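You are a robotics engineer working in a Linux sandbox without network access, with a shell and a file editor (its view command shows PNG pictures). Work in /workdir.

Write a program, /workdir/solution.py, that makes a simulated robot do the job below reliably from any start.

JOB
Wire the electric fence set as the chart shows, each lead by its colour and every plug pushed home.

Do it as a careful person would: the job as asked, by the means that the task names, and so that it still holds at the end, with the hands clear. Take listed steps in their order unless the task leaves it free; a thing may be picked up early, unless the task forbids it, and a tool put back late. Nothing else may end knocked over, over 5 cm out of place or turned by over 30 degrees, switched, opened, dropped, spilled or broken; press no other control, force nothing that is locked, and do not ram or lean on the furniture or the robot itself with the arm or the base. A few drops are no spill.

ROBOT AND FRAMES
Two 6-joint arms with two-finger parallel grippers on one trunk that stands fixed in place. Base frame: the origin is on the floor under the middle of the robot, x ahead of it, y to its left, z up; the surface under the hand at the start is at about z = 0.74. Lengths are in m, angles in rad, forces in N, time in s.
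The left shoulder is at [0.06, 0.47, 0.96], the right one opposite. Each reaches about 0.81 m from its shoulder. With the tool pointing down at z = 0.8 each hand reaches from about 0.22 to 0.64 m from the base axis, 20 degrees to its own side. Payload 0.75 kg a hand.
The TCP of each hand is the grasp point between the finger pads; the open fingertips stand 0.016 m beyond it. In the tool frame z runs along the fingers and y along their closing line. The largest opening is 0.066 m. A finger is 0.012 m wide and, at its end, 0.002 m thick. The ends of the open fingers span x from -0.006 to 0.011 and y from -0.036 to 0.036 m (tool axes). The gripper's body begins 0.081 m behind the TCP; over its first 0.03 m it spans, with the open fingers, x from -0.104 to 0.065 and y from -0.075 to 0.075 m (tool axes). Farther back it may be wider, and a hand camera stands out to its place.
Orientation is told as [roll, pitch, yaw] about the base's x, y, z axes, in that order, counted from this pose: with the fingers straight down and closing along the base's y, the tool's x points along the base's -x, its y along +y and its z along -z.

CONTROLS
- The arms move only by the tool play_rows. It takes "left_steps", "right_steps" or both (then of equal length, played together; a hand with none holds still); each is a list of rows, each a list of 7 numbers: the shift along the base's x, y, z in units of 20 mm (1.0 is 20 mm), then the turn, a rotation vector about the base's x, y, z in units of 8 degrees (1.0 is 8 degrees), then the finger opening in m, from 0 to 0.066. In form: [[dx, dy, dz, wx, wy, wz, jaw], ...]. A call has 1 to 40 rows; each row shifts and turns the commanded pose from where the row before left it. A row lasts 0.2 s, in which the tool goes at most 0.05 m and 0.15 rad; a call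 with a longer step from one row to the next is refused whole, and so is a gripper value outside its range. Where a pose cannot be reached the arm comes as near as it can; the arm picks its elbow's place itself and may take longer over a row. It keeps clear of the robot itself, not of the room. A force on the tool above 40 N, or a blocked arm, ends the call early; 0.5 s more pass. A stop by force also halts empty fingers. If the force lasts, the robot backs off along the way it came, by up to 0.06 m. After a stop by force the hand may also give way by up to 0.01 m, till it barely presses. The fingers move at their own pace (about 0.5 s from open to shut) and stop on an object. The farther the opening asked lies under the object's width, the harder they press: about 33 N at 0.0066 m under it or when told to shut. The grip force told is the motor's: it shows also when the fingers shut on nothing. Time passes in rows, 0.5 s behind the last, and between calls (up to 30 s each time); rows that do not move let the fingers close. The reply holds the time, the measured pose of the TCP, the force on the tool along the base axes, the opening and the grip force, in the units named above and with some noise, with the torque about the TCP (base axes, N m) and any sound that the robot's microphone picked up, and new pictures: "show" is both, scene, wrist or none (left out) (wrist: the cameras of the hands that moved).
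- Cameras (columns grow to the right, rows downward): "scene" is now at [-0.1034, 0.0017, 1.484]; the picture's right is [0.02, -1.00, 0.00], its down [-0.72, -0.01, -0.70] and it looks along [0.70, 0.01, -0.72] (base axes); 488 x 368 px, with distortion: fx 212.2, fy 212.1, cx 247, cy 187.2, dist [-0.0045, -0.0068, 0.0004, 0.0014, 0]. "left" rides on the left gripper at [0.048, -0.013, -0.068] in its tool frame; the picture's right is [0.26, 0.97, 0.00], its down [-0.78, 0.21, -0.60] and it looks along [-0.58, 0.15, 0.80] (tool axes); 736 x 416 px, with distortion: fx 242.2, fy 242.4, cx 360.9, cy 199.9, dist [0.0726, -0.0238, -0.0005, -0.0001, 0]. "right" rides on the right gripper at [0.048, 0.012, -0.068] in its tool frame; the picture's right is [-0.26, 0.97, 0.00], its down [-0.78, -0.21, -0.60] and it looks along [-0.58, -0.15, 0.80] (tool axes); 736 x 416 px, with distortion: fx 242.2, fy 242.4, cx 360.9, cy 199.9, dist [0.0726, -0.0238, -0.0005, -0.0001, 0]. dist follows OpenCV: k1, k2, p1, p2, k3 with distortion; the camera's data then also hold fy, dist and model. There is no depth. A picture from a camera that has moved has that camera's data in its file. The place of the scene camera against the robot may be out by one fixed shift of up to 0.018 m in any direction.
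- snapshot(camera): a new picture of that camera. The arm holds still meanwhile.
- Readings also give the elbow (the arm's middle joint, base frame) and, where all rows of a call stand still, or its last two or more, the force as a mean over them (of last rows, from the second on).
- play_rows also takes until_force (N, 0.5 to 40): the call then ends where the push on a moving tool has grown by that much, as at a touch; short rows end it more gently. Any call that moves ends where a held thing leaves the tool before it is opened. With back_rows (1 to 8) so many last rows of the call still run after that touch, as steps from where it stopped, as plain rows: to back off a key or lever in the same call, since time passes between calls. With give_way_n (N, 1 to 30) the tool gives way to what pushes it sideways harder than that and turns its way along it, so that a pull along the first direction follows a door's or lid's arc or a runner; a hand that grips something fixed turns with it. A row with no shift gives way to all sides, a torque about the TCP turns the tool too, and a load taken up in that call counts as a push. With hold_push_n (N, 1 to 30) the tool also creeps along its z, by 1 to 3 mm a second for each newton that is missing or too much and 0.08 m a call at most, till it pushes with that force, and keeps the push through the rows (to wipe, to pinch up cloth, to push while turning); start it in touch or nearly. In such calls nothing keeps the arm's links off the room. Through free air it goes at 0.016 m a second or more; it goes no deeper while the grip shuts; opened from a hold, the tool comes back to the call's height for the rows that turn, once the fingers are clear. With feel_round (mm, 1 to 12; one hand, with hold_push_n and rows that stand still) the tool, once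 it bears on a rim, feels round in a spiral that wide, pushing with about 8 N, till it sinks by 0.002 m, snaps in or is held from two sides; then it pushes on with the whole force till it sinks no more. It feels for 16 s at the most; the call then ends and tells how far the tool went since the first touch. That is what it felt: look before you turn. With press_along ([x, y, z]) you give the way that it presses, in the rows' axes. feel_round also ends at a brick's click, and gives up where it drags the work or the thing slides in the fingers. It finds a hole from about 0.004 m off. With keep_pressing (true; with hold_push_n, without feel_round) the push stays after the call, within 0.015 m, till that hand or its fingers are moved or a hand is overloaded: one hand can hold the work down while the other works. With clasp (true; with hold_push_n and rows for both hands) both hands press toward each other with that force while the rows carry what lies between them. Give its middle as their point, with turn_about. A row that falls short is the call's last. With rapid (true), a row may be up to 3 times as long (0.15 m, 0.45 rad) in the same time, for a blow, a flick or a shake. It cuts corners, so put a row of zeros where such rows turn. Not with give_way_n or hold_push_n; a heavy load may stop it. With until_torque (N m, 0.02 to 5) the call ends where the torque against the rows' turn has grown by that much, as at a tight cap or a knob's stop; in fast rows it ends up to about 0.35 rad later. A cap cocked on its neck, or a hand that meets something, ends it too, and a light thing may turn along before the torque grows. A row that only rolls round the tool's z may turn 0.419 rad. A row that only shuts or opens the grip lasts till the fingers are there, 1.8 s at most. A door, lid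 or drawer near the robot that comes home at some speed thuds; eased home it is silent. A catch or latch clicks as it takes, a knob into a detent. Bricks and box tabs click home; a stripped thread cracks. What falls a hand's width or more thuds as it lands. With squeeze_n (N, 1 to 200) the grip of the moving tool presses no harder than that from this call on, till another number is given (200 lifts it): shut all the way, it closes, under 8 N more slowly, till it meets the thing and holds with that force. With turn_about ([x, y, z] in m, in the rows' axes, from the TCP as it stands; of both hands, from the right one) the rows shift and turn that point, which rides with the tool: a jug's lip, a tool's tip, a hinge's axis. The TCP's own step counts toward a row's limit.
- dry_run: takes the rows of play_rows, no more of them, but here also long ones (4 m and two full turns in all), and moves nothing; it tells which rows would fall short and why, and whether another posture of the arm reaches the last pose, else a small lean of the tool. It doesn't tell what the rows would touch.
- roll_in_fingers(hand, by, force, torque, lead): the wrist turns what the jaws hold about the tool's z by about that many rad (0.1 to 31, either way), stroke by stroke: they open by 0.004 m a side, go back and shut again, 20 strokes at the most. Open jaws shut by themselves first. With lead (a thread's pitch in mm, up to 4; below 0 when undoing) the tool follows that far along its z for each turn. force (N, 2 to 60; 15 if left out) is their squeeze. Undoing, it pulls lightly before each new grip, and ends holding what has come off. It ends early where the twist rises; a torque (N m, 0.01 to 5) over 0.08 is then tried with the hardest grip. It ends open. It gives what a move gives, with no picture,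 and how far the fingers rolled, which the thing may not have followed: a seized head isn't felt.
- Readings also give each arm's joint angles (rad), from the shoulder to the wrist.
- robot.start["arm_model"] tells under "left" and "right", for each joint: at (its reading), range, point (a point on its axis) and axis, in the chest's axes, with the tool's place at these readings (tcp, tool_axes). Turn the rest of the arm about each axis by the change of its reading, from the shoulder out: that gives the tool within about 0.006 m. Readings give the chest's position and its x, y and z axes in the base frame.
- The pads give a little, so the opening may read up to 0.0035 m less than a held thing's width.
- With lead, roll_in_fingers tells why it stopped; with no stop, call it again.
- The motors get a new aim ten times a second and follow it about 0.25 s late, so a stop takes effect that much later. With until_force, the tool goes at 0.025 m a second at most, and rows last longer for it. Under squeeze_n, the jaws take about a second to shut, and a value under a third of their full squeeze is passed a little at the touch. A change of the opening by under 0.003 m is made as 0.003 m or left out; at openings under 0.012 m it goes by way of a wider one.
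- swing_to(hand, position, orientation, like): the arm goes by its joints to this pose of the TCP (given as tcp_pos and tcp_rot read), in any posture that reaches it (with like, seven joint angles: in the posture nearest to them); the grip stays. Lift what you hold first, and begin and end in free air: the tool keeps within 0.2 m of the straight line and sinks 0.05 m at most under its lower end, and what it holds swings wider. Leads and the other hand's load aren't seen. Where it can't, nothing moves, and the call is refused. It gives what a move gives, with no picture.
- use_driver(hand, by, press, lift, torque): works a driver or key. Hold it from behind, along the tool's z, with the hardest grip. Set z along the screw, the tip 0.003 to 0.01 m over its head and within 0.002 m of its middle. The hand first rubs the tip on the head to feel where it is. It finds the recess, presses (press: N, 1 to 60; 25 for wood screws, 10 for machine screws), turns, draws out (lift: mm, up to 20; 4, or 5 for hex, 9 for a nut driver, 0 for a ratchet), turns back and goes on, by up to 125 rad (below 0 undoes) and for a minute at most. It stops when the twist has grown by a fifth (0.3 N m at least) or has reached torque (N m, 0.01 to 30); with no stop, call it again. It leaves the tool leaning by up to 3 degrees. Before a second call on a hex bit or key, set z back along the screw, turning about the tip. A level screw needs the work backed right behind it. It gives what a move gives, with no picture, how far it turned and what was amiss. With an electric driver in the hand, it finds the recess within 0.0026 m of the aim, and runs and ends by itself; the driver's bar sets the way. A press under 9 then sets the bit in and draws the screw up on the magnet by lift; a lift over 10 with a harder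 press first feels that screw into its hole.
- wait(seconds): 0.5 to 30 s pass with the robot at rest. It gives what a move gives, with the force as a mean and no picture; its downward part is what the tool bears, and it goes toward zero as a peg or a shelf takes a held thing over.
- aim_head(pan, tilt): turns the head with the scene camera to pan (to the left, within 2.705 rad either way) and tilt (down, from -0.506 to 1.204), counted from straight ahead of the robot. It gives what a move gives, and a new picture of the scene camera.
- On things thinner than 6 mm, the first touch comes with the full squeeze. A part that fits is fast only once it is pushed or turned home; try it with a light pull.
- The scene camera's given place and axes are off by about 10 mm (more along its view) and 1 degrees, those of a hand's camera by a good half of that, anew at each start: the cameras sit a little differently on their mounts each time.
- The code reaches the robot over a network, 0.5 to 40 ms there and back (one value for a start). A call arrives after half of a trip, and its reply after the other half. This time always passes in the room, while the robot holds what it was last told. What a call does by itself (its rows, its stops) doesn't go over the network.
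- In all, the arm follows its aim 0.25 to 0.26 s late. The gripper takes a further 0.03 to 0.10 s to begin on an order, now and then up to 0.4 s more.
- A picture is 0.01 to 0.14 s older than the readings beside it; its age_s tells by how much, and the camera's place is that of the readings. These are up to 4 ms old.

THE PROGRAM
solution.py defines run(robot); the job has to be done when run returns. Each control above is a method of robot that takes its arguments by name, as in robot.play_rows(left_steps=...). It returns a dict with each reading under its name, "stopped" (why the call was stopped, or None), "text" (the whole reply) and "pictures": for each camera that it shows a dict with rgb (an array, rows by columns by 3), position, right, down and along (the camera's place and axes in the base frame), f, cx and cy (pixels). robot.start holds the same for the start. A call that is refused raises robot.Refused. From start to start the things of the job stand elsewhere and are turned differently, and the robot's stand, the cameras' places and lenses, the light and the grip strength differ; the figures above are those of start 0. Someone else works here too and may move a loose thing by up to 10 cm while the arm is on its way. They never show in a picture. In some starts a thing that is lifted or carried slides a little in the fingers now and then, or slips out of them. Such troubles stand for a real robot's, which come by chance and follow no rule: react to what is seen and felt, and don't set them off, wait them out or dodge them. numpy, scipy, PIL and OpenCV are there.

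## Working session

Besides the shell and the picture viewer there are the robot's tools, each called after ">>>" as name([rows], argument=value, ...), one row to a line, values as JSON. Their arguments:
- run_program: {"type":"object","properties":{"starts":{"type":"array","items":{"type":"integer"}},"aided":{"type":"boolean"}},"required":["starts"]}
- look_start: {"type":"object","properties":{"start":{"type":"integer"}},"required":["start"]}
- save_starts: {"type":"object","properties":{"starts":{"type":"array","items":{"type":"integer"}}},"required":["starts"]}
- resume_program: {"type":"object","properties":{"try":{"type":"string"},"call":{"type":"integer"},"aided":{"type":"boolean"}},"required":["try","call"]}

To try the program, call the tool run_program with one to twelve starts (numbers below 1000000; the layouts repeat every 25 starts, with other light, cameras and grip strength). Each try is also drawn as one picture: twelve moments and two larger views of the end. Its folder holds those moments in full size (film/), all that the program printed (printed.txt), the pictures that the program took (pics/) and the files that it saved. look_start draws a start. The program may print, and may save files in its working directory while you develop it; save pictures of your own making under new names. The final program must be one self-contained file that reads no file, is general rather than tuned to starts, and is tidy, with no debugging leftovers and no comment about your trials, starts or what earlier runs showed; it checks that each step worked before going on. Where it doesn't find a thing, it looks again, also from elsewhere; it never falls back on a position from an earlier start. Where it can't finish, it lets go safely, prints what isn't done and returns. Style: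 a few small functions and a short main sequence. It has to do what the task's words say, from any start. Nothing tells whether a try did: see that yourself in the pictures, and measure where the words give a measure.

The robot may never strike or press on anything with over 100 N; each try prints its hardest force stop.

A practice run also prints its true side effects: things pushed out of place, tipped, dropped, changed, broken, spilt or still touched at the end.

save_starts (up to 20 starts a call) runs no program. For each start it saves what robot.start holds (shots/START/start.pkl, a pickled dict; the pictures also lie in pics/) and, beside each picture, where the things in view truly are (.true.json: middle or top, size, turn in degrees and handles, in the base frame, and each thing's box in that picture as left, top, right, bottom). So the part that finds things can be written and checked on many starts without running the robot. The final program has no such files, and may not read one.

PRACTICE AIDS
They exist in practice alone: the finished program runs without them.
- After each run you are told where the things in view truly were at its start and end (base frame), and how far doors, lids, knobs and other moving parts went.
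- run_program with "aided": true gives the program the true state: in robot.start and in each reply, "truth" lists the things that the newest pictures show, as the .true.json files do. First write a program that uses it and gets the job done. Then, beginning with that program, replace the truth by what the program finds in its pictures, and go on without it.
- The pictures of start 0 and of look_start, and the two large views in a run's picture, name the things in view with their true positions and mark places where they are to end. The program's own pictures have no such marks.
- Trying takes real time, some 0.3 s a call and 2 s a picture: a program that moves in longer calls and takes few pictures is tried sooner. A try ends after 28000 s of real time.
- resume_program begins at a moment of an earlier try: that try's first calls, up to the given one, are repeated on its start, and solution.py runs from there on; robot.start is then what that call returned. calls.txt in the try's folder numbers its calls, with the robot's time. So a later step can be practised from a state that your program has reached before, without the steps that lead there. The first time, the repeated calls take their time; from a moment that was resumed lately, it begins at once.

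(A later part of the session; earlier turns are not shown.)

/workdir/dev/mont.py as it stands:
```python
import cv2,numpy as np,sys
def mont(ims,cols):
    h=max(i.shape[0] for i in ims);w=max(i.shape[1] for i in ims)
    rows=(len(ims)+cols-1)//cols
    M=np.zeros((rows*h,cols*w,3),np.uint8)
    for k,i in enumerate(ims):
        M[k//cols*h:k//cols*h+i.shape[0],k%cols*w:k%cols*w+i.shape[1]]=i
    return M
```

View /tmp/m.png

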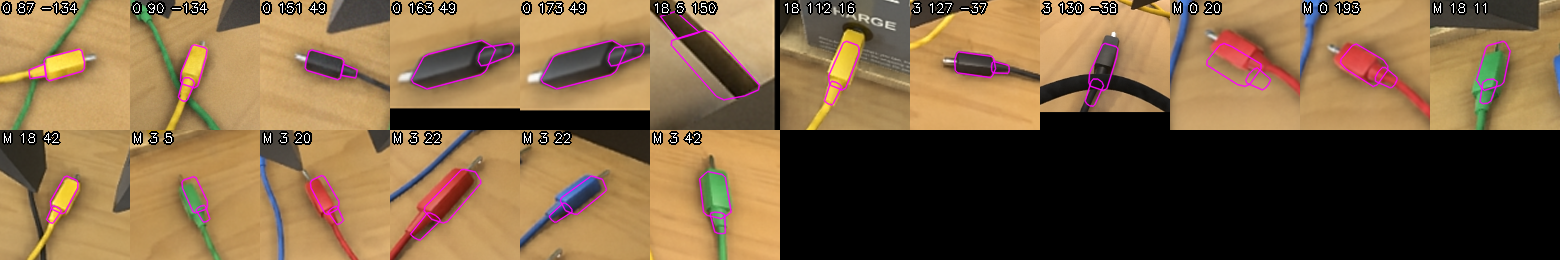

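```bash
cd /workdir; ls; cat dev/build.sh; wc -l dev/src/*; cat dev/src/p1_geometry.py dev/src/p2_vision.py
```

```text
dev
pics
runs
shots
solution.py
start0
view
#!/bin/sh
cd /workdir; cat dev/src/p*.py > dev/core.py
   94 dev/src/p1_geometry.py
  148 dev/src/p2_vision.py
  125 dev/src/p3_arm.py
   64 dev/src/p4_board.py
  220 dev/src/p5_job.py
  651 total
"""Wires the electric fence set: each lead's two plugs go into the sockets that the chart names."""
import itertools

import cv2
import numpy as np
from scipy.optimize import minimize
from scipy.spatial.transform import Rotation

# The sockets from left to right, with their places along the row of devices.
SOCKETS = {"panel OUT": 0.370, "battery CHARGE": 0.240, "battery LOAD": 0.170, "energizer POWER": 0.060,
           "energizer GROUND": 0.0, "energizer FENCE": -0.060, "arrester IN": -0.165, "arrester OUT": -0.225,
           "tester FENCE": -0.330, "tester GROUND": -0.390}
CHART = {"yellow": ("panel OUT", "battery CHARGE"), "black": ("battery LOAD", "energizer POWER"),
         "red": ("energizer FENCE", "arrester IN"), "blue": ("arrester OUT", "tester FENCE"),
         "green": ("energizer GROUND", "tester GROUND")}
TABLE_Z, PLUG_Z, SOCKET_Z = 0.740, 0.746, 0.792
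BODY = 0.028
WOOD = np.array([200.0, 165.0, 115.0])
DOWN = np.diag([-1.0, 1.0, -1.0, 1.0])
JOINTS = [0, 1, 3, 4, 5, 6]
OPEN, NARROW, HELD = 0.066, 0.026, 0.012
# A finger's outline near its end, in the tool frame, y counted outward from its pad.
FINGER = np.array([[-0.0104, 0, -0.034], [-0.0017, 0, 0.016], [0.009, 0, 0.016], [0.018, 0.025, -0.034]])
ROW = np.array([0.02] * 3 + [np.radians(8)] * 3)
TRAVEL_Z = 0.88
GRIP = [-0.003, 0, 0.012]
# For each joint: its limits, how far it sags and sticks behind its aim (rad), and its stiffness (N m per rad).
LOWEST, HIGHEST = np.array([-0.8, -1.5, 0.4, -3.0, 0.1, -3.02]), np.array([2.2, 1.2, 2.9, 3.0, 2.17, 3.02])
SAG, FRICTION = np.array([0, -16, -7, 0, 0, 0]) / 1000, np.array([2.7, 12, 7.5, 4.5, 3.5, 3.5]) / 1000
STIFFNESS = np.array([43, 265, 227, 78, 37, 10.4])


class Trouble(Exception):
    """A step did not work."""


# ---------------------------------------------------------------- geometry

def pose(shift=(0, 0, 0), turn=(0, 0, 0)):
    matrix = np.eye(4)
    matrix[:3, :3] = cv2.Rodrigues(np.array(turn, float))[0]
    matrix[:3, 3] = shift
    return matrix


HOVER = pose([-0.014, 0, 0.06])


def carry(frame, points):
    return points @ frame[:3, :3].T + frame[:3, 3]


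def gap(start, end):
    """The shift and the turn that lead from one pose to another."""
    return np.r_[end[:3, 3] - start[:3, 3], Rotation.from_matrix(end[:3, :3] @ start[:3, :3].T).as_rotvec()]


def distance(start, end):
    return np.linalg.norm(end[:3, 3] - start[:3, 3])


def leaning(tilt, roll=0.0):
    """The tool's orientation with its fingers tilted forward, then rolled about the forward axis."""
    return pose(turn=[np.radians(roll), 0, 0]) @ pose(turn=[0, -np.radians(tilt), 0]) @ DOWN


def plane(xs, ys, zs):
    return np.stack(np.meshgrid(xs, ys, zs, indexing="ij"), -1).squeeze()


class View:
    """A picture and the pose of its camera."""

    def __init__(self, picture):
        self.rgb = picture["rgb"]
        self.focal = np.array([picture["f"], picture["fy"]])
        self.centre = np.array([picture["cx"], picture["cy"]])
        self.dist = picture["dist"]
        axes = np.transpose([picture["right"], picture["down"], picture["along"]])
        self.camera = pose(picture["position"], Rotation.from_matrix(axes).as_rotvec())

    def project(self, points, camera=None):
        camera = self.camera if camera is None else camera
        local = (points - camera[:3, 3]) @ camera[:3, :3]
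        depth = np.maximum(local[..., 2], np.hypot(local[..., 0], local[..., 1]) / 2 + 1e-9)
        a, b = local[..., 0] / depth, local[..., 1] / depth
        k1, k2, p1, p2, k3 = self.dist
        r = a * a + b * b
        gain = 1 + r * (k1 + r * (k2 + r * k3))
        bent = [a * gain + 2 * p1 * a * b + p2 * (r + 2 * a * a), b * gain + 2 * p2 * a * b + p1 * (r + 2 * b * b)]
        return np.stack(bent, -1) * self.focal + self.centre

    def sample(self, image, points):
        return cv2.remap(image, self.project(points).astype("f4"), None, cv2.INTER_LINEAR)


# ---------------------------------------------------------------- seeing

def peaks(score, least, spacing):
    return np.argwhere((score > least) & (score == cv2.dilate(score, np.ones((spacing, spacing)))))


def fit_outline(score, outlines, start, steps, doubt=1):
    """Moves convex outlines, given in pixels by outlines(x), till they cover the most score.

    Returns x and by how much the score inside stands out from that around them (2 at best)."""
    corners = np.concatenate(outlines(start))
    size = np.clip(np.ptp(corners, axis=0), 0, 400).astype(int) + 80
    low = corners.min(0).astype(int) - 40
    patch = cv2.resize(cv2.warpAffine(score, np.c_[np.eye(2), -low], size.tolist()), None, fx=3, fy=3)

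    def cover(z):
        mask = np.zeros(patch.shape, np.uint8)
        for points in outlines(start + z * steps):
            cv2.fillConvexPoly(mask, cv2.convexHull((((points - low) * 3 + 1) * 16).astype("i4")), 1, shift=4)
        return mask

    def loss(z):
        mask = cover(z)
        return doubt * z @ z - cv2.mean(patch, mask)[0] * cv2.countNonZero(mask) / 9

    z = np.zeros(len(start))
    for stride in (1.0, -0.4):
        simplex = z + stride * np.eye(len(z) + 1, len(z), -1)
        z = minimize(loss, z, method="Nelder-Mead", options=dict(initial_simplex=simplex, xatol=0.02, fatol=1)).x
    mask = cover(z)
    away = cv2.distanceTransform(1 - mask, cv2.DIST_L2, 3) / np.sqrt(mask.sum() + 1)
    halo = ((away > 0.05) & (away < 0.22)).astype(np.uint8)
    return start + z * steps, cv2.mean(patch, mask)[0] - cv2.mean(patch, halo)[0]


def finger_shadow(views):
    """Positive where all the pictures are dark, as they are on the fingers."""
    red = np.max([view.rgb[..., 0] for view in views], 0).astype("f4")
    return np.clip((0.62 * np.percentile(red, 85) - red) / 30, -1, 1).astype("f4")


def fit_mount(view, mount, shadow):
    """Shifts the camera's place on the gripper till the open fingertips are where the pictures show them."""
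    fingers = [(FINGER + [0, OPEN / 2, 0]) * [1, side, 1] for side in (1, -1)]
    for reach in (70, 45):
        window = np.zeros_like(shadow)
        for finger in fingers:
            cv2.circle(window, view.project(finger[1:3].mean(0), mount).astype(int), reach, 1, -1)
        shift, _ = fit_outline(shadow * window, lambda x: [view.project(f, pose(x) @ mount) for f in fingers],
                               np.zeros(3), 0.006)
        mount = pose(shift) @ mount
    return mount


def find_rings(view, board, scales):
    """The pixels at which the bright ring of a socket shows."""
    step = 0.0006
    x, y, z = carry(np.linalg.inv(board), view.camera[:3, 3])
    away = np.hypot(x, z)
    face = carry(board, plane(0, y + np.arange(-1.5 * away, 1.5 * away, step), np.arange(-0.07, 0.07, step)))
    grey = view.sample(np.sqrt(view.rgb.mean(2) + 5), face)
    best = np.zeros_like(grey)
    for scale, size in itertools.product(scales, (0.00275, 0.00375)):
        radius = np.hypot(*np.mgrid[-22:23, -22:23]) * step / scale
        disc = (radius < 0.0085) / np.sum(radius < 0.0085)
        ring = np.exp(-0.5 * ((radius - size) / np.hypot(0.0005, 0.85 * away / view.focal[0] / scale)) ** 2)
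        ring -= np.sum(ring * disc)
        mean = cv2.filter2D(grey, -1, disc)
        spread = np.sqrt(np.abs(cv2.filter2D(grey * grey, -1, disc) - mean * mean) + 0.01)
        match = cv2.filter2D(grey, -1, ring * disc) / spread / np.sqrt(np.sum(ring * ring * disc))
        best = np.maximum(best, match * (spread < 0.2 * mean))
    rings = []
    for i, j in peaks(best[2:-2, 2:-2], 0.78, 15):
        weight = np.maximum(best[i:i + 5, j:j + 5] - 0.75 * best[i + 2, j + 2], 0)
        rings.append(view.project(np.tensordot(weight / weight.sum(), face[i:i + 5, j:j + 5], 2)))
    return rings


def colour_score(view, colour):
    """From 1 where a pixel has the colour to -1 where it has not, judged against the table's wood."""
    some = view.rgb.reshape(-1, 3)[::23].astype(float)
    wood = some[(some[:, 0] > 1.3 * some[:, 2]) & (some[:, 0] > 1.05 * some[:, 1]) & (some[:, 0] > 110)]
    wood = np.median(wood, 0) if len(wood) > 200 else WOOD
    r, g, b = cv2.split(cv2.GaussianBlur(((view.rgb + 5.0) / (wood + 5)).astype("f4"), (0, 0), 0.6))
    redder, bluer = np.log(r / g), np.log(b / g)
    margins = {"yellow": [-bluer - 2 * redder - 0.3, 2 * (redder + 0.38), g - 0.3],
               "black": [1.5 * (0.47 - r + 0.25 * bluer), 0.4 - abs(redder + 0.1), 0.55 - abs(bluer - 0.22)],
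               "red": [redder - 0.35],
               "blue": [bluer - 0.68, -redder - 0.25],
               "green": [-redder - 0.42, 0.3 - bluer]}
    return np.clip(np.min(margins[colour], 0) / 0.15, -1, 1)


def plug_parts():
    """The corners of a plug's body and of its sleeve, about the body's middle; x runs toward the pin."""
    signs = np.array(list(itertools.product((-1, 1), repeat=3)))
    body = [signs * ([BODY / 2, 0.0063, 0.0063] - 0.0018 * (1 - keep)) for keep in np.eye(3)]
    circle = np.c_[np.zeros(8), np.cos(np.arange(8) * np.pi / 4), np.sin(np.arange(8) * np.pi / 4)]
    sleeve = [circle * radius - [BODY / 2 + back, 0, 0] for back, radius in ((0, 0.0042), (0.011, 0.003))]
    return np.concatenate(body), np.concatenate(sleeve)


def fit_plug(view, score, guess, steps, doubt=1):
    """The plug's pose near a guess, and how well it stands out; steps tells how free each shift and turn is."""
    parts, free = plug_parts(), np.eye(6)[np.flatnonzero(steps)]

    def place(x):
        return guess @ pose(*np.split(x @ free, 2))

    x, contrast = fit_outline(score, lambda x: [view.project(carry(place(x), part)) for part in parts],
                              np.zeros(len(free)), free @ steps, doubt)
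    return place(x), contrast


def find_plugs(view, colour, board, shadow):
    """The poses of the plugs of a colour that lie on the table in plain view, the clearest first."""
    plain = (cv2.dilate(shadow, np.ones((5, 5))) < 0).astype("f4")
    score = colour_score(view, colour) * plain
    table = carry(board, plane(np.arange(-0.36, -0.018, 0.001), np.arange(-0.62, 0.62, 0.001), PLUG_Z - SOCKET_Z))
    flat = view.sample(score + 1, table) - 1
    thick = cv2.blur(flat, (9, 9)) + 0.5 * cv2.blur(flat, (19, 19)) - 0.5 * np.maximum(cv2.blur(flat, (61, 61)), -0.4)
    spine = plane(np.arange(-0.02, 0.021, 0.002), [-0.002, 0.002], 0)
    tail = plane(np.arange(-0.04, -0.029, 0.002), np.arange(-0.008, 0.009, 0.001), -0.001)
    found = []
    for spot in sorted(peaks(thick, 0.8, 21), key=lambda spot: -thick[tuple(spot)])[:6]:
        frames = [pose(table[tuple(spot)], [0, 0, yaw]) for yaw in np.arange(12) * np.pi / 12]
        along = max(frames, key=lambda frame: view.sample(score, carry(frame, spine)).sum())
        fits = [fit_plug(view, score, along @ pose(turn=[0, 0, yaw]), [0.004, 0.003, 0, 0, 0, 0.2]) for yaw in (0, np.pi)]
        plug, contrast = max(fits, key=lambda fit: fit[1] + 0.2 * view.sample(score, carry(fit[0], tail)).max(1).mean())
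        if contrast > 1.1 and view.sample(plain, carry(plug, spine * 1.4)).mean() > 0.9:
            found.append((contrast, plug))
    return distinct([plug for _, plug in sorted(found, key=lambda fit: -fit[0])])


def distinct(plugs):
    return [plug for n, plug in enumerate(plugs) if all(distance(plug, other) > 0.013 for other in plugs[:n])]


def locate_board(view):
    """Roughly where the energizer's middle socket is, from the green and the yellow box in the scene picture."""
    xs, ys = np.arange(0.35, 0.8, 0.004), np.arange(-0.7, 0.5, 0.004)
    points = plane(xs, ys, 0.81)
    green, yellow = [view.sample(colour_score(view, colour) + 1, points) for colour in ("green", "yellow")]
    green, yellow = cv2.blur(green, (47, 25)), np.roll(cv2.blur(yellow, (31, 23)), 90, 1)
    both = cv2.GaussianBlur(green * yellow, (0, 0), 3)
    return points[np.unravel_index(both.argmax(), both.shape)][:2] - [0.06, 0] if both.max() > 0.3 else None
```

```bash
cd /workdir; cat dev/src/p3_arm.py dev/src/p4_board.py
```

```text
# ---------------------------------------------------------------- the arms

class Arm:
    """One arm. Its poses are true ones: the readings, mended by the errors that the pictures have shown."""

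    def __init__(self, robot, side):
        model, chest = robot.start["arm_model"][side], np.array(robot.start["chest position"])
        self.robot, self.side, self.sign = robot, side, 1 if side == "left" else -1
        self.zero, self.axes = np.array(model["at"])[JOINTS], np.array(model["axis"])[JOINTS]
        self.pivots = np.array(model["point"])[JOINTS] + chest
        self.rest = pose(model["tcp"] + chest, Rotation.from_matrix(np.transpose(model["tool_axes"])).as_rotvec())
        self.read(robot.start)
        self.command, self.jaw, self.error, self.heard = self.rest, OPEN, np.zeros(15), ""
        self.sag, self.friction, self.shadows = SAG.copy(), FRICTION.copy(), {}
        self.told_mount = np.linalg.inv(self.chain(self.q)[0]) @ View(robot.start["pictures"][side]).camera
        self.mount = self.told_mount

    def read(self, reply):
        self.q = np.array(reply[self.side + "_joint angles"])[JOINTS]
        self.width = reply[self.side + "_width"]

    def chain(self, q):
        """The tool's pose and its Jacobian by the arm's model."""
        frame, axes, pivots = np.eye(4), [], []
        for axis, pivot, angle in zip(self.axes, self.pivots, q - self.zero):
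            axes.append(frame[:3, :3] @ axis)
            pivots.append(carry(frame, pivot))
            frame = frame @ pose(pivot, axis * angle) @ pose(-pivot)
        frame = frame @ self.rest
        return frame, np.r_[np.cross(axes, frame[:3, 3] - pivots).T, np.transpose(axes)]

    def tool(self, q=None, error=None):
        q, error = self.q if q is None else q, self.error if error is None else error
        return pose(error[6:9]) @ self.chain(q + error[:6])[0] @ pose(error[9:12], error[12:])

    def look(self):
        """A new picture with its camera's true pose; the told pose is finer than the joint readings."""
        view = View(self.robot.snapshot(camera=self.side)["pictures"][self.side])
        frame, jacobian = self.chain(self.q)
        miss = gap(frame, view.camera @ np.linalg.inv(self.told_mount))
        view.q = self.q + np.linalg.solve(jacobian.T @ jacobian + 1e-4 * np.eye(6), jacobian.T @ miss)
        view.camera = self.tool(view.q) @ self.mount
        return view

    def solve(self, target, spare=0.0):
        """The joint angles for a pose, or None where they come too near their limits."""
        x, y, _ = carry(target, np.array([0, 0, -0.2])) - self.pivots[0]
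        q = np.array([-self.sign * np.arctan2(y, x), 0.5, 1.4, 0, 1.0, 0])
        q[5] = self.sign * gap(self.tool(q), target)[5]
        for _ in range(40):
            miss, jacobian = gap(self.tool(q), target), self.chain(q + self.error[:6])[1]
            step = np.linalg.solve(jacobian.T @ jacobian + 1e-5 * np.eye(6), jacobian.T @ miss)
            q += step / max(1, 2 * np.abs(step).max())
            if q[4] + self.error[4] < 0:
                q[3:] = q[3] + np.pi, -q[4] - 2 * self.error[4], q[5] + np.pi
            if np.abs(miss).max() < 2e-5:
                q = (q + np.pi) % (2 * np.pi) - np.pi
                return q if np.all((q > LOWEST + spare) & (q < HIGHEST - spare)) else None
        return None

    def path(self, goal, stride):
        """Joint angles that take the fingers straight to a goal while the wrist turns evenly."""
        start, end = self.tool()[:3, 3], self.tool(goal)[:3, 3]
        count = int(max(np.linalg.norm(end - start) / stride, np.abs(goal - self.q).sum() / 0.13)) + 1
        way = np.linspace(self.q, goal, count + 1)
        for q, point in zip(way, np.linspace(start, end, count + 1)):
            for _ in range(3):
                q[:3] += np.linalg.solve(self.chain(q)[1][:3, :3], point - self.tool(q)[:3, 3])
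        return way

    def play(self, aims):
        frames, rows = [self.command] + [self.chain(aim)[0] for aim in aims], []
        for shift in itertools.starmap(gap, zip(frames, frames[1:])):
            parts = int(max(np.linalg.norm(shift[:3]) / 0.048, np.linalg.norm(shift[3:]) / 0.145)) + 1
            rows += [[*(shift / parts / ROW).tolist(), self.jaw]] * parts
        for first in range(0, len(rows), 40):
            reply = self.robot.play_rows(**{self.side + "_steps": rows[first:first + 40]})
            self.read(reply)
            self.heard += str(reply.get("heard", ""))
            if reply["stopped"] or "out of reach" in reply["text"]:
                self.command = self.chain(self.q)[0]
                raise Trouble(reply["stopped"] or "a pose is out of reach")
        self.command = frames[-1]

    def move(self, target, stride=0.03, push=None):
        """Goes to a pose, aiming past the joints' friction. In touch, push is the force to add to that."""
        goal = self.solve(target)
        if goal is None:
            raise Trouble("a pose is out of reach")
        way = self.path(goal, stride)
        heading = np.sign(np.diff(way, axis=0)) * (np.ptp(way, axis=0) > 0.001)
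        aims = way[1:] + self.sag + heading * self.friction
        if push is None:
            self.play([*aims, aims[-1], goal + self.sag])
            miss = np.clip(goal - self.q, -0.012, 0.012) * np.abs(heading[-1])
            self.sag += 0.4 * miss
            self.friction = np.clip(self.friction + 0.1 * heading[-1] * miss, 0.4 * FRICTION, 1.4 * FRICTION)
        else:
            self.play(aims + self.chain(goal)[1].T @ push / STIFFNESS)

    def hop(self, target, height):
        """Goes to a pose by way of a safe height."""
        for frame in (self.tool(), target):
            raised = pose([0, 0, height - frame[2, 3]]) @ frame
            if frame[2, 3] < height - 0.01 and self.solve(raised) is not None:
                self.move(raised)
        self.move(target)

    def grip(self, jaw):
        self.jaw = jaw
        self.play([self.q + self.sag] * 3)

    def is_parked(self):
        return distance(self.tool(), pose([0.33, 0.47 * self.sign, 1.0])) < 0.05

    def park(self):
        """Takes the hand up and to its own side."""
        place = [0.33, 0.47 * self.sign, 1.0]
        if not self.is_parked():
            if self.tool()[2, 3] < 0.94:
                self.hop(pose([0.33, np.clip(self.tool()[1, 3] * self.sign, 0.1, 0.47) * self.sign, 0.96]) @ DOWN, TRAVEL_Z)
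            self.read(self.robot.swing_to(hand=self.side, position=place, orientation=[0, 0, 0]))
            self.command = pose(place) @ DOWN


class Board:
    """The pose of the row of devices and both arms' errors, filtered from the sockets that the hands see."""

    def __init__(self, arms, place):
        spread = np.r_[0.02, 0.005, 0.005, [0.045] * 3, [0.003] * 3, [0.002] * 3, [0.008] * 3]
        self.arms, self.state = arms, np.r_[place, 0, np.zeros(30)]
        self.plugs = {colour: [] for colour in CHART}
        self.cover = np.diag(np.r_[0.035, 0.015, 0.01, spread, spread] ** 2)

    def frame(self, state=None):
        x, y, yaw = (self.state if state is None else state)[:3]
        return pose([x, y, SOCKET_Z], [0, 0, yaw])

    def socket(self, name):
        return self.frame() @ pose([0, SOCKETS[name], 0])

    def span(self, arm):
        first = 3 + 15 * self.arms.index(arm)
        return slice(first, first + 15)

    def predict(self, arm, view):
        """The sockets' pixels in a view, and how they change with the state."""
        def pixels(state):
            camera = arm.tool(view.q, state[self.span(arm)]) @ arm.mount
            return view.project(carry(self.frame(state), plane(0, list(SOCKETS.values()), 0)), camera)
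        now = pixels(self.state)
        return now, np.stack([(pixels(self.state + step) - now) * 1e5 for step in np.eye(33) * 1e-5], -1)

    def update(self, arm, views, scales=(1.0,)):
        """Takes in the rings that the views show; returns the names of their sockets."""
        for view in views:
            view.camera = arm.tool(view.q) @ arm.mount
        rings = [(n, ring) for n, view in enumerate(views) for ring in find_rings(view, self.frame(), scales)]
        joints = np.arange(6) + self.span(arm).start
        self.cover[joints, joints] += 0.001 ** 2
        before, gain, slope = self.state, np.zeros((33, 0)), np.zeros((0, 33))
        for slack in (0.05, 0.01, 0.0):
            pixels, slopes = zip(*[self.predict(arm, view) for view in views])

            def surprise(pairs):
                slope = np.reshape([slopes[n][k] for n, k, _ in pairs], (-1, 33))
                miss = np.ravel([ring - pixels[n][k] for n, k, ring in pairs])
                noise = np.eye(len(miss)) * (0.4 + slack * np.abs(miss).max(initial=0)) ** 2
                return miss + slope @ (self.state - before), slope, slope @ self.cover @ slope.T + noise

            def cost(pairs):
                miss, _, spread = surprise(pairs)
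                return miss @ np.linalg.solve(spread, miss) + np.linalg.slogdet(spread)[1] - 22 * len(pairs)

            guesses = [[]]
            for n, ring in rings:
                near = np.flatnonzero(np.linalg.norm(pixels[n] - ring, axis=1) < 140)
                guesses = sorted(guesses + [guess + [(n, k, ring)] for guess in guesses for k in near], key=cost)[:20]
            miss, slope, spread = surprise(guesses[0])
            gain = self.cover @ slope.T @ np.linalg.inv(spread)
            self.state = before + gain @ miss
        self.cover = self.cover - gain @ slope @ self.cover
        for each in self.arms:
            each.error = self.state[self.span(each)]
        for view in views:
            view.camera = arm.tool(view.q) @ arm.mount
        return [list(SOCKETS)[k] for _, k, _ in guesses[0]]
```

```bash
cd /workdir; cat dev/src/p5_job.py; cat dev/wrap.py; cat dev/dbg.py
```

```text
# ---------------------------------------------------------------- the job

def lookout(arm, board, back, along, height, tilt, yaw=0):
    """Takes the hand to a place in front of the devices, or to one near it, and takes a picture."""
    for outward, steeper in itertools.product((0, 0.05, -0.05, 0.1), (0, 10)):
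        target = board.frame() @ pose([-back, along + outward * arm.sign, height - SOCKET_Z], [0, 0, np.radians(yaw)])
        target = target @ leaning(tilt - steeper)
        if arm.solve(target, 0.03) is not None:
            arm.hop(target, min(height, TRAVEL_Z))
            return arm.look()
    raise Trouble("no place to look from")


def survey(arm, board):
    """Learns where the arm's fingers show in its camera and where the sockets are; notes the plugs that it sees."""
    def tour(jaw, *places):
        arm.jaw = jaw
        views = [lookout(arm, board, back, along * arm.sign, height, tilt, yaw * arm.sign)
                 for back, along, height, tilt, yaw in places]
        arm.shadows[jaw] = finger_shadow(views)
        return views

    wide = tour(OPEN, (0.17, 0.3, 0.91, 0, 0), (0.15, 0.3, 0.88, 25, 0), (0.15, 0.18, 0.88, 20, 0), (0.15, 0.06, 0.88, 25, 0))
    arm.mount = fit_mount(wide[0], arm.mount, arm.shadows[OPEN])
    if len(board.update(arm, wide, (0.75, 0.87, 1, 1.15, 1.33))) < 5:
        raise Trouble("the sockets were not found")
    tour(HELD, (0.17, 0.06, 0.86, 0, 0), (0.17, 0.12, 0.86, 0, 0))
    narrow = tour(NARROW, (0.08, 0.06, 0.85, 20, 40), (0.16, 0.18, 0.9, 0, 0), (0.08, 0.3, 0.85, 20, -45))
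    board.update(arm, narrow)
    for view, colour in itertools.product(wide + narrow, CHART):
        shadow = arm.shadows[OPEN if view in wide else NARROW]
        board.plugs[colour] = distinct(board.plugs[colour] + find_plugs(view, colour, board.frame(), shadow))


def take_turn(arm, board):
    for other in board.arms:
        if other is not arm:
            other.park()


def search(board, colour, names):
    """Looks over the table, first where it last saw them, till it has seen a loose plug for each named socket."""
    hints = [carry(np.linalg.inv(board.frame()), plug[:3, 3])[:2] for plug in board.plugs[colour]]
    middle = np.mean(hints or [[-0.1, SOCKETS[names[0]]]], 0)
    grid = sorted(itertools.product((-0.07, -0.15, -0.23), np.arange(-0.48, 0.5, 0.16)),
                  key=lambda place: np.linalg.norm(place - middle))
    plugs = []
    for x, y in hints + grid:
        if len(plugs) < len(names) and all(distance(plug, board.frame() @ pose([x, y, -0.046])) > 0.02 for plug in plugs):
            arm = max(board.arms, key=lambda arm: arm.sign * (y + board.state[1]) + 0.1 * (not arm.is_parked()))
            take_turn(arm, board)
            try:
                view = lookout(arm, board, 0.04 - x, y, 0.91, 15)
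            except Trouble:
                continue
            board.update(arm, [view])
            plugs = distinct(plugs + find_plugs(view, colour, board.frame(), arm.shadows[NARROW]))
    board.plugs[colour] = plugs
    return plugs


def is_clear(tool, board):
    """Whether the gripper keeps off the devices in this pose."""
    hull = [[-0.002, 0.015, 0.016], [0.009, 0.015, 0.016], [-0.02, 0.045, -0.034], [0.03, 0.045, -0.034],
            [-0.104, 0.06, -0.081], [-0.02, 0.075, -0.081], [0.065, 0.06, -0.081]]
    x, _, z = carry(np.linalg.inv(board.frame()) @ tool, np.r_[hull, np.multiply(hull, [1, -1, 1])]).T
    return not np.any((x > -0.006) & (z < 0.078) | (x > -0.019) & (z < -0.035))


def seat(arm, socket, grip):
    """The pose of a plug that is home in a socket, rolled so that the arm can push it there."""
    for roll in (0, 15, -15, 30, -30):
        home = socket @ pose([-BODY / 2, 0, 0], [np.radians(roll), 0, 0])
        if all(arm.solve(home @ pose([x, 0, 0]) @ grip, 0.05) is not None for x in (0, -0.08)):
            return home
    return None


def choose(board, plugs, names):
    """The arm, plug, grip and socket to go on with: those that drag the lead's other end the least."""
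    def dragging(pair):
        plug, socket = pair[0], board.socket(pair[1])
        return sum(distance(other, socket) * (0.5 if other is plug else 1) for other in plugs)

    for plug, name in sorted(itertools.product(plugs, names), key=dragging):
        socket = board.socket(name)
        for arm in sorted(board.arms, key=lambda arm: -arm.sign * socket[1, 3]):
            for tilt in (30, 35, 25):
                grip = pose(GRIP) @ leaning(tilt)
                if (is_clear(plug @ grip, board) and arm.solve(plug @ grip, 0.04) is not None
                        and arm.solve(plug @ HOVER @ grip, 0.04) is not None and seat(arm, socket, grip) is not None):
                    return arm, plug, grip, name
    raise Trouble("no plug lies within reach")


def pick_up(arm, board, colour, plug, grip):
    """Grips a plug by its sides and lifts it; returns the tool's pose on the plug."""
    arm.hop(plug @ HOVER @ grip, TRAVEL_Z)
    for _ in range(4):
        expected = plug
        seen = find_plugs(arm.look(), colour, board.frame(), arm.shadows[NARROW])
        plug = min(seen, key=lambda each: distance(each, expected), default=None)
        if plug is None or distance(plug, expected) > 0.03 or not is_clear(plug @ grip, board):
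            raise Trouble("the plug is not where it was")
        if distance(plug, expected) < 0.008 and abs(gap(plug, expected)[5]) < 0.15:
            break
        arm.move(plug @ HOVER @ grip)
    arm.move(plug @ pose([0, 0, 0.02]) @ grip, 0.02)
    arm.move(plug @ pose([0, 0, 0.005]) @ grip, 0.008)
    arm.move(plug @ pose([0, 0, -0.003]) @ grip, 0.004, np.zeros(6))
    arm.grip(0.0)
    ahead = (np.linalg.inv(plug) @ arm.tool())[0, 3]
    arm.move(plug @ pose([0, 0, 0.06]) @ grip, 0.015)
    if not 0.0095 < arm.width < 0.0145:
        raise Trouble("the fingers missed the plug")
    return pose([ahead - grip[0, 3], 0, 0]) @ grip


def held_as(arm, board, colour, name, grip):
    """The tool's pose on the held plug, from two pictures of it against the table."""
    views = [lookout(arm, board, back, SOCKETS[name] + step, 0.83, 5) for back, step in ((0.135, 0.015), (0.12, -0.015))]
    score = np.minimum(*[colour_score(view, colour) for view in views]) * (arm.shadows[HELD] < 0)
    tool = arm.tool(views[1].q)
    plug, contrast = fit_plug(views[1], score, tool @ np.linalg.inv(grip), [0.003, 0.0007, 0.0015, 0, 0.03, 0], 15)
    if contrast < 0.5 or not 0.0095 < arm.width < 0.0145:
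        raise Trouble("the plug is not in the fingers")
    return np.linalg.inv(plug) @ tool


def push_home(arm, home, grip, pin):
    """Feeds the pin into the socket and pushes harder and harder; tells whether it snapped home."""
    def tip():
        return (np.linalg.inv(home) @ arm.tool() @ np.linalg.inv(grip))[:3, 3] + [pin, 0, 0]

    def at(deep):
        return home @ pose([deep - pin, 0, 0]) @ grip

    for deep in (-0.013, -0.009, -0.007, -0.005, -0.004, -0.003):
        arm.move(at(deep), 0.015)
        if deep > -0.008 and np.linalg.norm(tip()[1:]) < 0.0008:
            break
    arm.heard = ""
    lever = carry(home, np.array([BODY / 2, 0, 0])) - at(pin)[:3, 3]
    try:
        arm.move(at(0.003), 0.003, np.zeros(6))
        for force in range(2, 26, 2):
            arm.move(at(tip()[0] + 0.002), 0.001, force * np.r_[home[:3, 0], np.cross(lever, home[:3, 0])])
            if "snap" in arm.heard or force >= 6 and tip()[0] < 0.002:
                break
    except Trouble:
        pass
    arm.move(at(tip()[0]), 0.001, np.zeros(6))
    return "snap" in arm.heard


def plug_in(arm, board, colour, name, grip):
    """Takes the held plug to a socket, pushes it home and lets go."""
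    pin = 0.010 if colour in ("yellow", "black") else 0.014
    roll = np.linalg.inv(board.socket(name)) @ seat(arm, board.socket(name), grip)
    for misses in ([(0, 0), (0, 2), (0, -2)], [(0, 0), (2, 0), (-2, 0)]):
        grip = held_as(arm, board, colour, name, grip)
        for side in (0.03, -0.03):
            arm.move(board.socket(name) @ pose([-0.03, side, 0.045]) @ roll @ grip)
            board.update(arm, [arm.look()])
        for sideways, up in misses:
            home = board.socket(name) @ pose([0, sideways / 1000, up / 1000]) @ roll
            if push_home(arm, home, grip, pin):
                arm.grip(NARROW)
                arm.move(home @ pose([-0.015, 0, 0.045]) @ grip, 0.015)
                return
            arm.move(home @ pose([-0.022, 0, 0]) @ grip, 0.01, np.zeros(6))
    raise Trouble("the plug would not go home")


def put_down(arm, board):
    """Lays down what the hand holds, or just opens it, and lifts it clear."""
    if arm.jaw == 0 and arm.width > 0.003:
        spot = arm.tool()
        spot[0, 3], spot[2, 3] = min(spot[0, 3], board.state[0] - 0.09), PLUG_Z + GRIP[2] + 0.004
        arm.hop(spot, 0.82)
    arm.grip(NARROW)
    arm.move(pose([-0.01, 0, max(0, 0.84 - arm.tool()[2, 3])]) @ arm.tool())


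def wire(board, colour, names):
    """Plugs a lead into the named sockets; returns those that are still empty."""
    names = list(names)
    for _ in range(4):
        arm = None
        try:
            plugs = search(board, colour, names)
            arm, plug, grip, name = choose(board, plugs, names)
            board.plugs[colour] = [other for other in plugs if other is not plug]
            take_turn(arm, board)
            plug_in(arm, board, colour, name, pick_up(arm, board, colour, plug, grip))
            names.remove(name)
        except Trouble as trouble:
            print(f"{colour} lead: {trouble}")
            if arm:
                put_down(arm, board)
        if not names:
            break
    return names


def run(robot):
    arms = [Arm(robot, "left"), Arm(robot, "right")]
    for arm in arms:
        arm.park()
    board = Board(arms, locate_board(View(robot.aim_head(pan=0.0, tilt=0.85)["pictures"]["scene"])))
    for arm in arms[::-1]:
        take_turn(arm, board)
        survey(arm, board)
    for colour, names in CHART.items():
        for name in wire(board, colour, names):
            print(f"Not done: the {colour} lead is not in {name}.")
    for arm in arms:
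        arm.park()
"""dev wrapper: logs calls and the core's steps"""
import sys;sys.path.insert(0,'/workdir/dev')
import core,pickle,numpy as np,time,traceback,copy,shutil
from core import gap,pose
LOG=[];S=dict(n=0,t=0,truth=None,board=None)
def out(*a): print('%d|%.0f'%(S['n'],S['t']),*a)
def mm(x,d=1): return '['+' '.join('%.*f'%(d,v*1e3) for v in np.ravel(x))+']'
def pp(P): return '(%.3f %.3f %.0f)'%(P[0,3],P[1,3],np.degrees(np.arctan2(P[1,0],P[0,0])))
class Proxy:
    def __init__(s,r): s.r=r;s.start=r.start;s.Refused=r.Refused;LOG.append(dict(k='start',r=r.start))
    def __getattr__(s,name):
        f=getattr(s.r,name)
        def call(**kw):
            S['n']+=1;r=f(**kw);S['t']=r.get('time',S['t'])
            if r.get('truth') and r.get('pictures'):S['truth']=r['truth']
            if r.get('heard') or r.get('stopped'): r.get('heard')=='snap' and not r.get('stopped') or out('   *',r.get('heard') or '',(r.get('stopped') or '').split(':')[-1].split(';')[0].split('(')[0][-30:])
            LOG.append(dict(k='call',n=S['n'],name=name,kw=kw,r={k:v for k,v in r.items() if k!='pictures' or name=='aim_head'}))
            return r
        return call
def hook(owner,name,after=None,before=None):
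    f=getattr(owner,name,None)
    if f is None: return
    def g(*a,**k):
        if before: before(*a,**k)
        r=f(*a,**k)
        if after: after(r,*a,**k)
        return r
    setattr(owner,name,g)
def rec(k,**kw): LOG.append(dict(k=k,n=S['n'],**kw))
def on_look(v,arm): v.n=S['n'];v.side=arm.side;v.truth=S['truth'];rec('view',view=v)
def on_update(r,b,arm,views,*a,**k):
    S['board']=b;rec('update',names=r,state=b.state.copy(),sd=np.sqrt(np.diag(b.cover)),side=arm.side,views=[v.n for v in views])
def on_move(r,arm,target,stride=0,push=None,**k):
    rec('move',side=arm.side,target=target,tool=arm.tool(),push=push,q=arm.q,sag=arm.sag.copy(),fr=arm.friction.copy(),w=arm.width)
def on_find(r,view,colour,board,*a): rec('find',view=view.n,colour=colour,plugs=r,board=board)
def on_survey(r,arm,b):
    rec('survey',side=arm.side,mount=arm.mount,shadow=arm.shadows[core.HELD],shadows=arm.shadows);out('survey',arm.side,mm(b.state[:3]),'mount',mm(arm.mount[:3,3]-arm.told_mount[:3,3]),'err',mm(arm.error[:6],0))
def on_choose(r,b,plugs,names,*a):
    arm,plug,grip,name=r[:4];out('choose',[pp(p) for p in plugs],'->',arm.side,pp(plug),name,'tilt %.0f'%np.degrees(np.arcsin(grip[0,2])))
def on_pick(r,arm,*a): out('  picked w',arm.width,'grip',mm(r[:3,3]))
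def on_held(r,arm,board,colour,name,grip,*a):
    V=[e['view'] for e in LOG if e['k']=='view'][-2:];view=V[1]
    rec('held',view=view.n,views=[v.n for v in V],colour=colour,grip=r,prior=grip,tool=arm.tool(view.q));out('  held',mm(r[:3,3]),'tilt %.1f'%np.degrees(np.arcsin(r[0,2])))
def pre_push(*a): S['i']=len(LOG)
def on_push(r,arm,home,grip,pin,*a):
    M=[e for e in LOG[S['i']:] if e['k']=='move'];E=[(np.linalg.inv(home)@e['tool']@np.linalg.inv(grip)@pose([.014+pin,0,0]))[:3,3]-[.014,0,0] for e in M]
    i=[e['push'] is not None for e in M].index(True)
    rec('push',ok=r,tips=E,F=[0 if e['push'] is None else np.linalg.norm(e['push'][:3]) for e in M],home=home,grip=grip,pin=pin,side=arm.side)
    out('  push',r,'pre',mm(E[i-1][1:]),'depth',' '.join('%.0f:%.1f'%(np.linalg.norm(e['push'][:3]),x[0]*1e3) for e,x in zip(M[i:],E[i:]) if e['push'] is not None),'end',mm(E[-1][1:]))
hook(core.Arm,'look',on_look);hook(core.Board,'update',on_update);hook(core.Arm,'move',on_move);hook(core,'find_plugs',on_find)
hook(core,'survey',on_survey);hook(core,'choose',on_choose);hook(core,'pick_up',on_pick);hook(core,'held_as',on_held);hook(core,'push_home',on_push,pre_push)
def run(robot,main=None):
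    shutil.copy(core.__file__,'core_used.py');t=time.time();so=sys.stdout;sys.stdout=open('log.txt','w',1)
    try: (main or core.run)(Proxy(robot))
    except Exception: traceback.print_exc(file=sys.stdout)
    out('real %.0f s'%(time.time()-t));pickle.dump(LOG,open('log.pkl','wb'));sys.stdout=so
import sys;sys.path.insert(0,'/workdir/dev')
from core import *
import pickle,glob
from mont import mont
np.set_printoptions(precision=1,suppress=True,linewidth=200)
class Run:
    def __init__(s,name):
        s.dir=glob.glob('/workdir/runs/*%s'%name)[0] if '_' in str(name) else glob.glob('/workdir/runs/%03d_*'%int(name))[0]
        s.L=pickle.load(open(s.dir+'/log.pkl','rb'));s.V={e['n']:e['view'] for e in s.L if e['k']=='view'}
        s.sv={e['side']:e for e in s.L if e['k']=='survey'};s.start=s.L[0]['r']
    def of(s,k): return [e for e in s.L if e['k']==k]
    def board(s,n):
        st=[e for e in s.of('update') if e['n']<=n][-1]['state'];return pose([st[0],st[1],SOCKET_Z],[0,0,st[2]])
def tile(v,plugs=(),lab='',centre=None,r=None,size=200,mask=None,rgb=None,pts=()):
    rgb=v.rgb if rgb is None else rgb
    if centre is None: k=size/736;u0=np.zeros(2);wh=(size,int(416*k))
    else: k=size/(2*r);u0=np.array(centre)-r;wh=(size,size)
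    A=np.c_[np.eye(2)*k,-u0*k];im=cv2.warpAffine(np.ascontiguousarray(rgb[...,::-1]),A,wh,flags=cv2.INTER_CUBIC if k>1 else cv2.INTER_AREA)
    if mask is not None:
        m=cv2.warpAffine(mask.astype('f4'),A,wh)>0;cv2.drawContours(im,cv2.findContours(m.astype('u1'),cv2.RETR_LIST,cv2.CHAIN_APPROX_NONE)[0],-1,(255,255,0),1)
    for P,col in zip(plugs,[(255,0,255),(255,255,255),(0,255,255)]*9):
        for part in plug_parts(): cv2.polylines(im,[cv2.convexHull(((v.project(carry(P,part))-u0)*k*16).astype('i4'))],True,col,1,cv2.LINE_AA,4)
    for X in pts: cv2.drawMarker(im,tuple(((v.project(X)-u0)*k).round().astype(int).tolist()),(0,255,255),cv2.MARKER_CROSS,7)
    im=im[::-1,::-1].copy();cv2.putText(im,str(lab),(2,12),0,.42,(0,0,0),3);cv2.putText(im,str(lab),(2,12),0,.42,(255,255,255));return im
def save(ims,cols): cv2.imwrite('/tmp/m.png',mont(ims,cols))
def held(R,sel=slice(None)):
    ims=[]
    for e in R.of('held')[sel]:
        v=R.V[e['view']];c=v.project(carry(e['tool'],np.array([.008,0,.008])))
        ims.append(tile(v,[e['tool']@np.linalg.inv(e['grip'])],'%d %s'%(v.n,e['colour']),c,60,mask=R.sv[v.side]['shadow']))
    return ims
def views(R,ns,size=490):
    ims=[]
    for n in ns:
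        n=min(R.V,key=lambda m:abs(m-n));v=R.V[n];P=sum([e['plugs'] for e in R.of('find') if e['view']==n],[])
        try: pts=carry(R.board(n),plane(0,list(SOCKETS.values()),0))
        except IndexError: pts=()
        ims.append(tile(v,P,n,size=size,pts=pts))
    return ims
if __name__=='__main__':
    R=Run(sys.argv[1])
    if sys.argv[2]=='held': save(held(R)[:32],8)
    else: save(views(R,list(map(int,sys.argv[2:]))),3)
```

```bash
cd /workdir; ls runs | tail -20; for d in runs/015_*; do echo == $d; cat $d/log.txt | cut -c1-230; done
```

```text
005_start0
006_start0
007_start0
008_start0
009_start0
010_start0
011_start0
012_start0
012_start13
012_start18
012_start20
012_start3
012_start7
013_start0
014_start0
014_start3
015_start0
015_start18
015_start3
016_start3
== runs/015_start0
== runs/015_start18
== runs/015_start3cat: runs/015_start0/log.txt: No such file or directory
cat: runs/015_start18/log.txt: No such file or directory
cat: runs/015_start3/log.txt: No such file or directory
```

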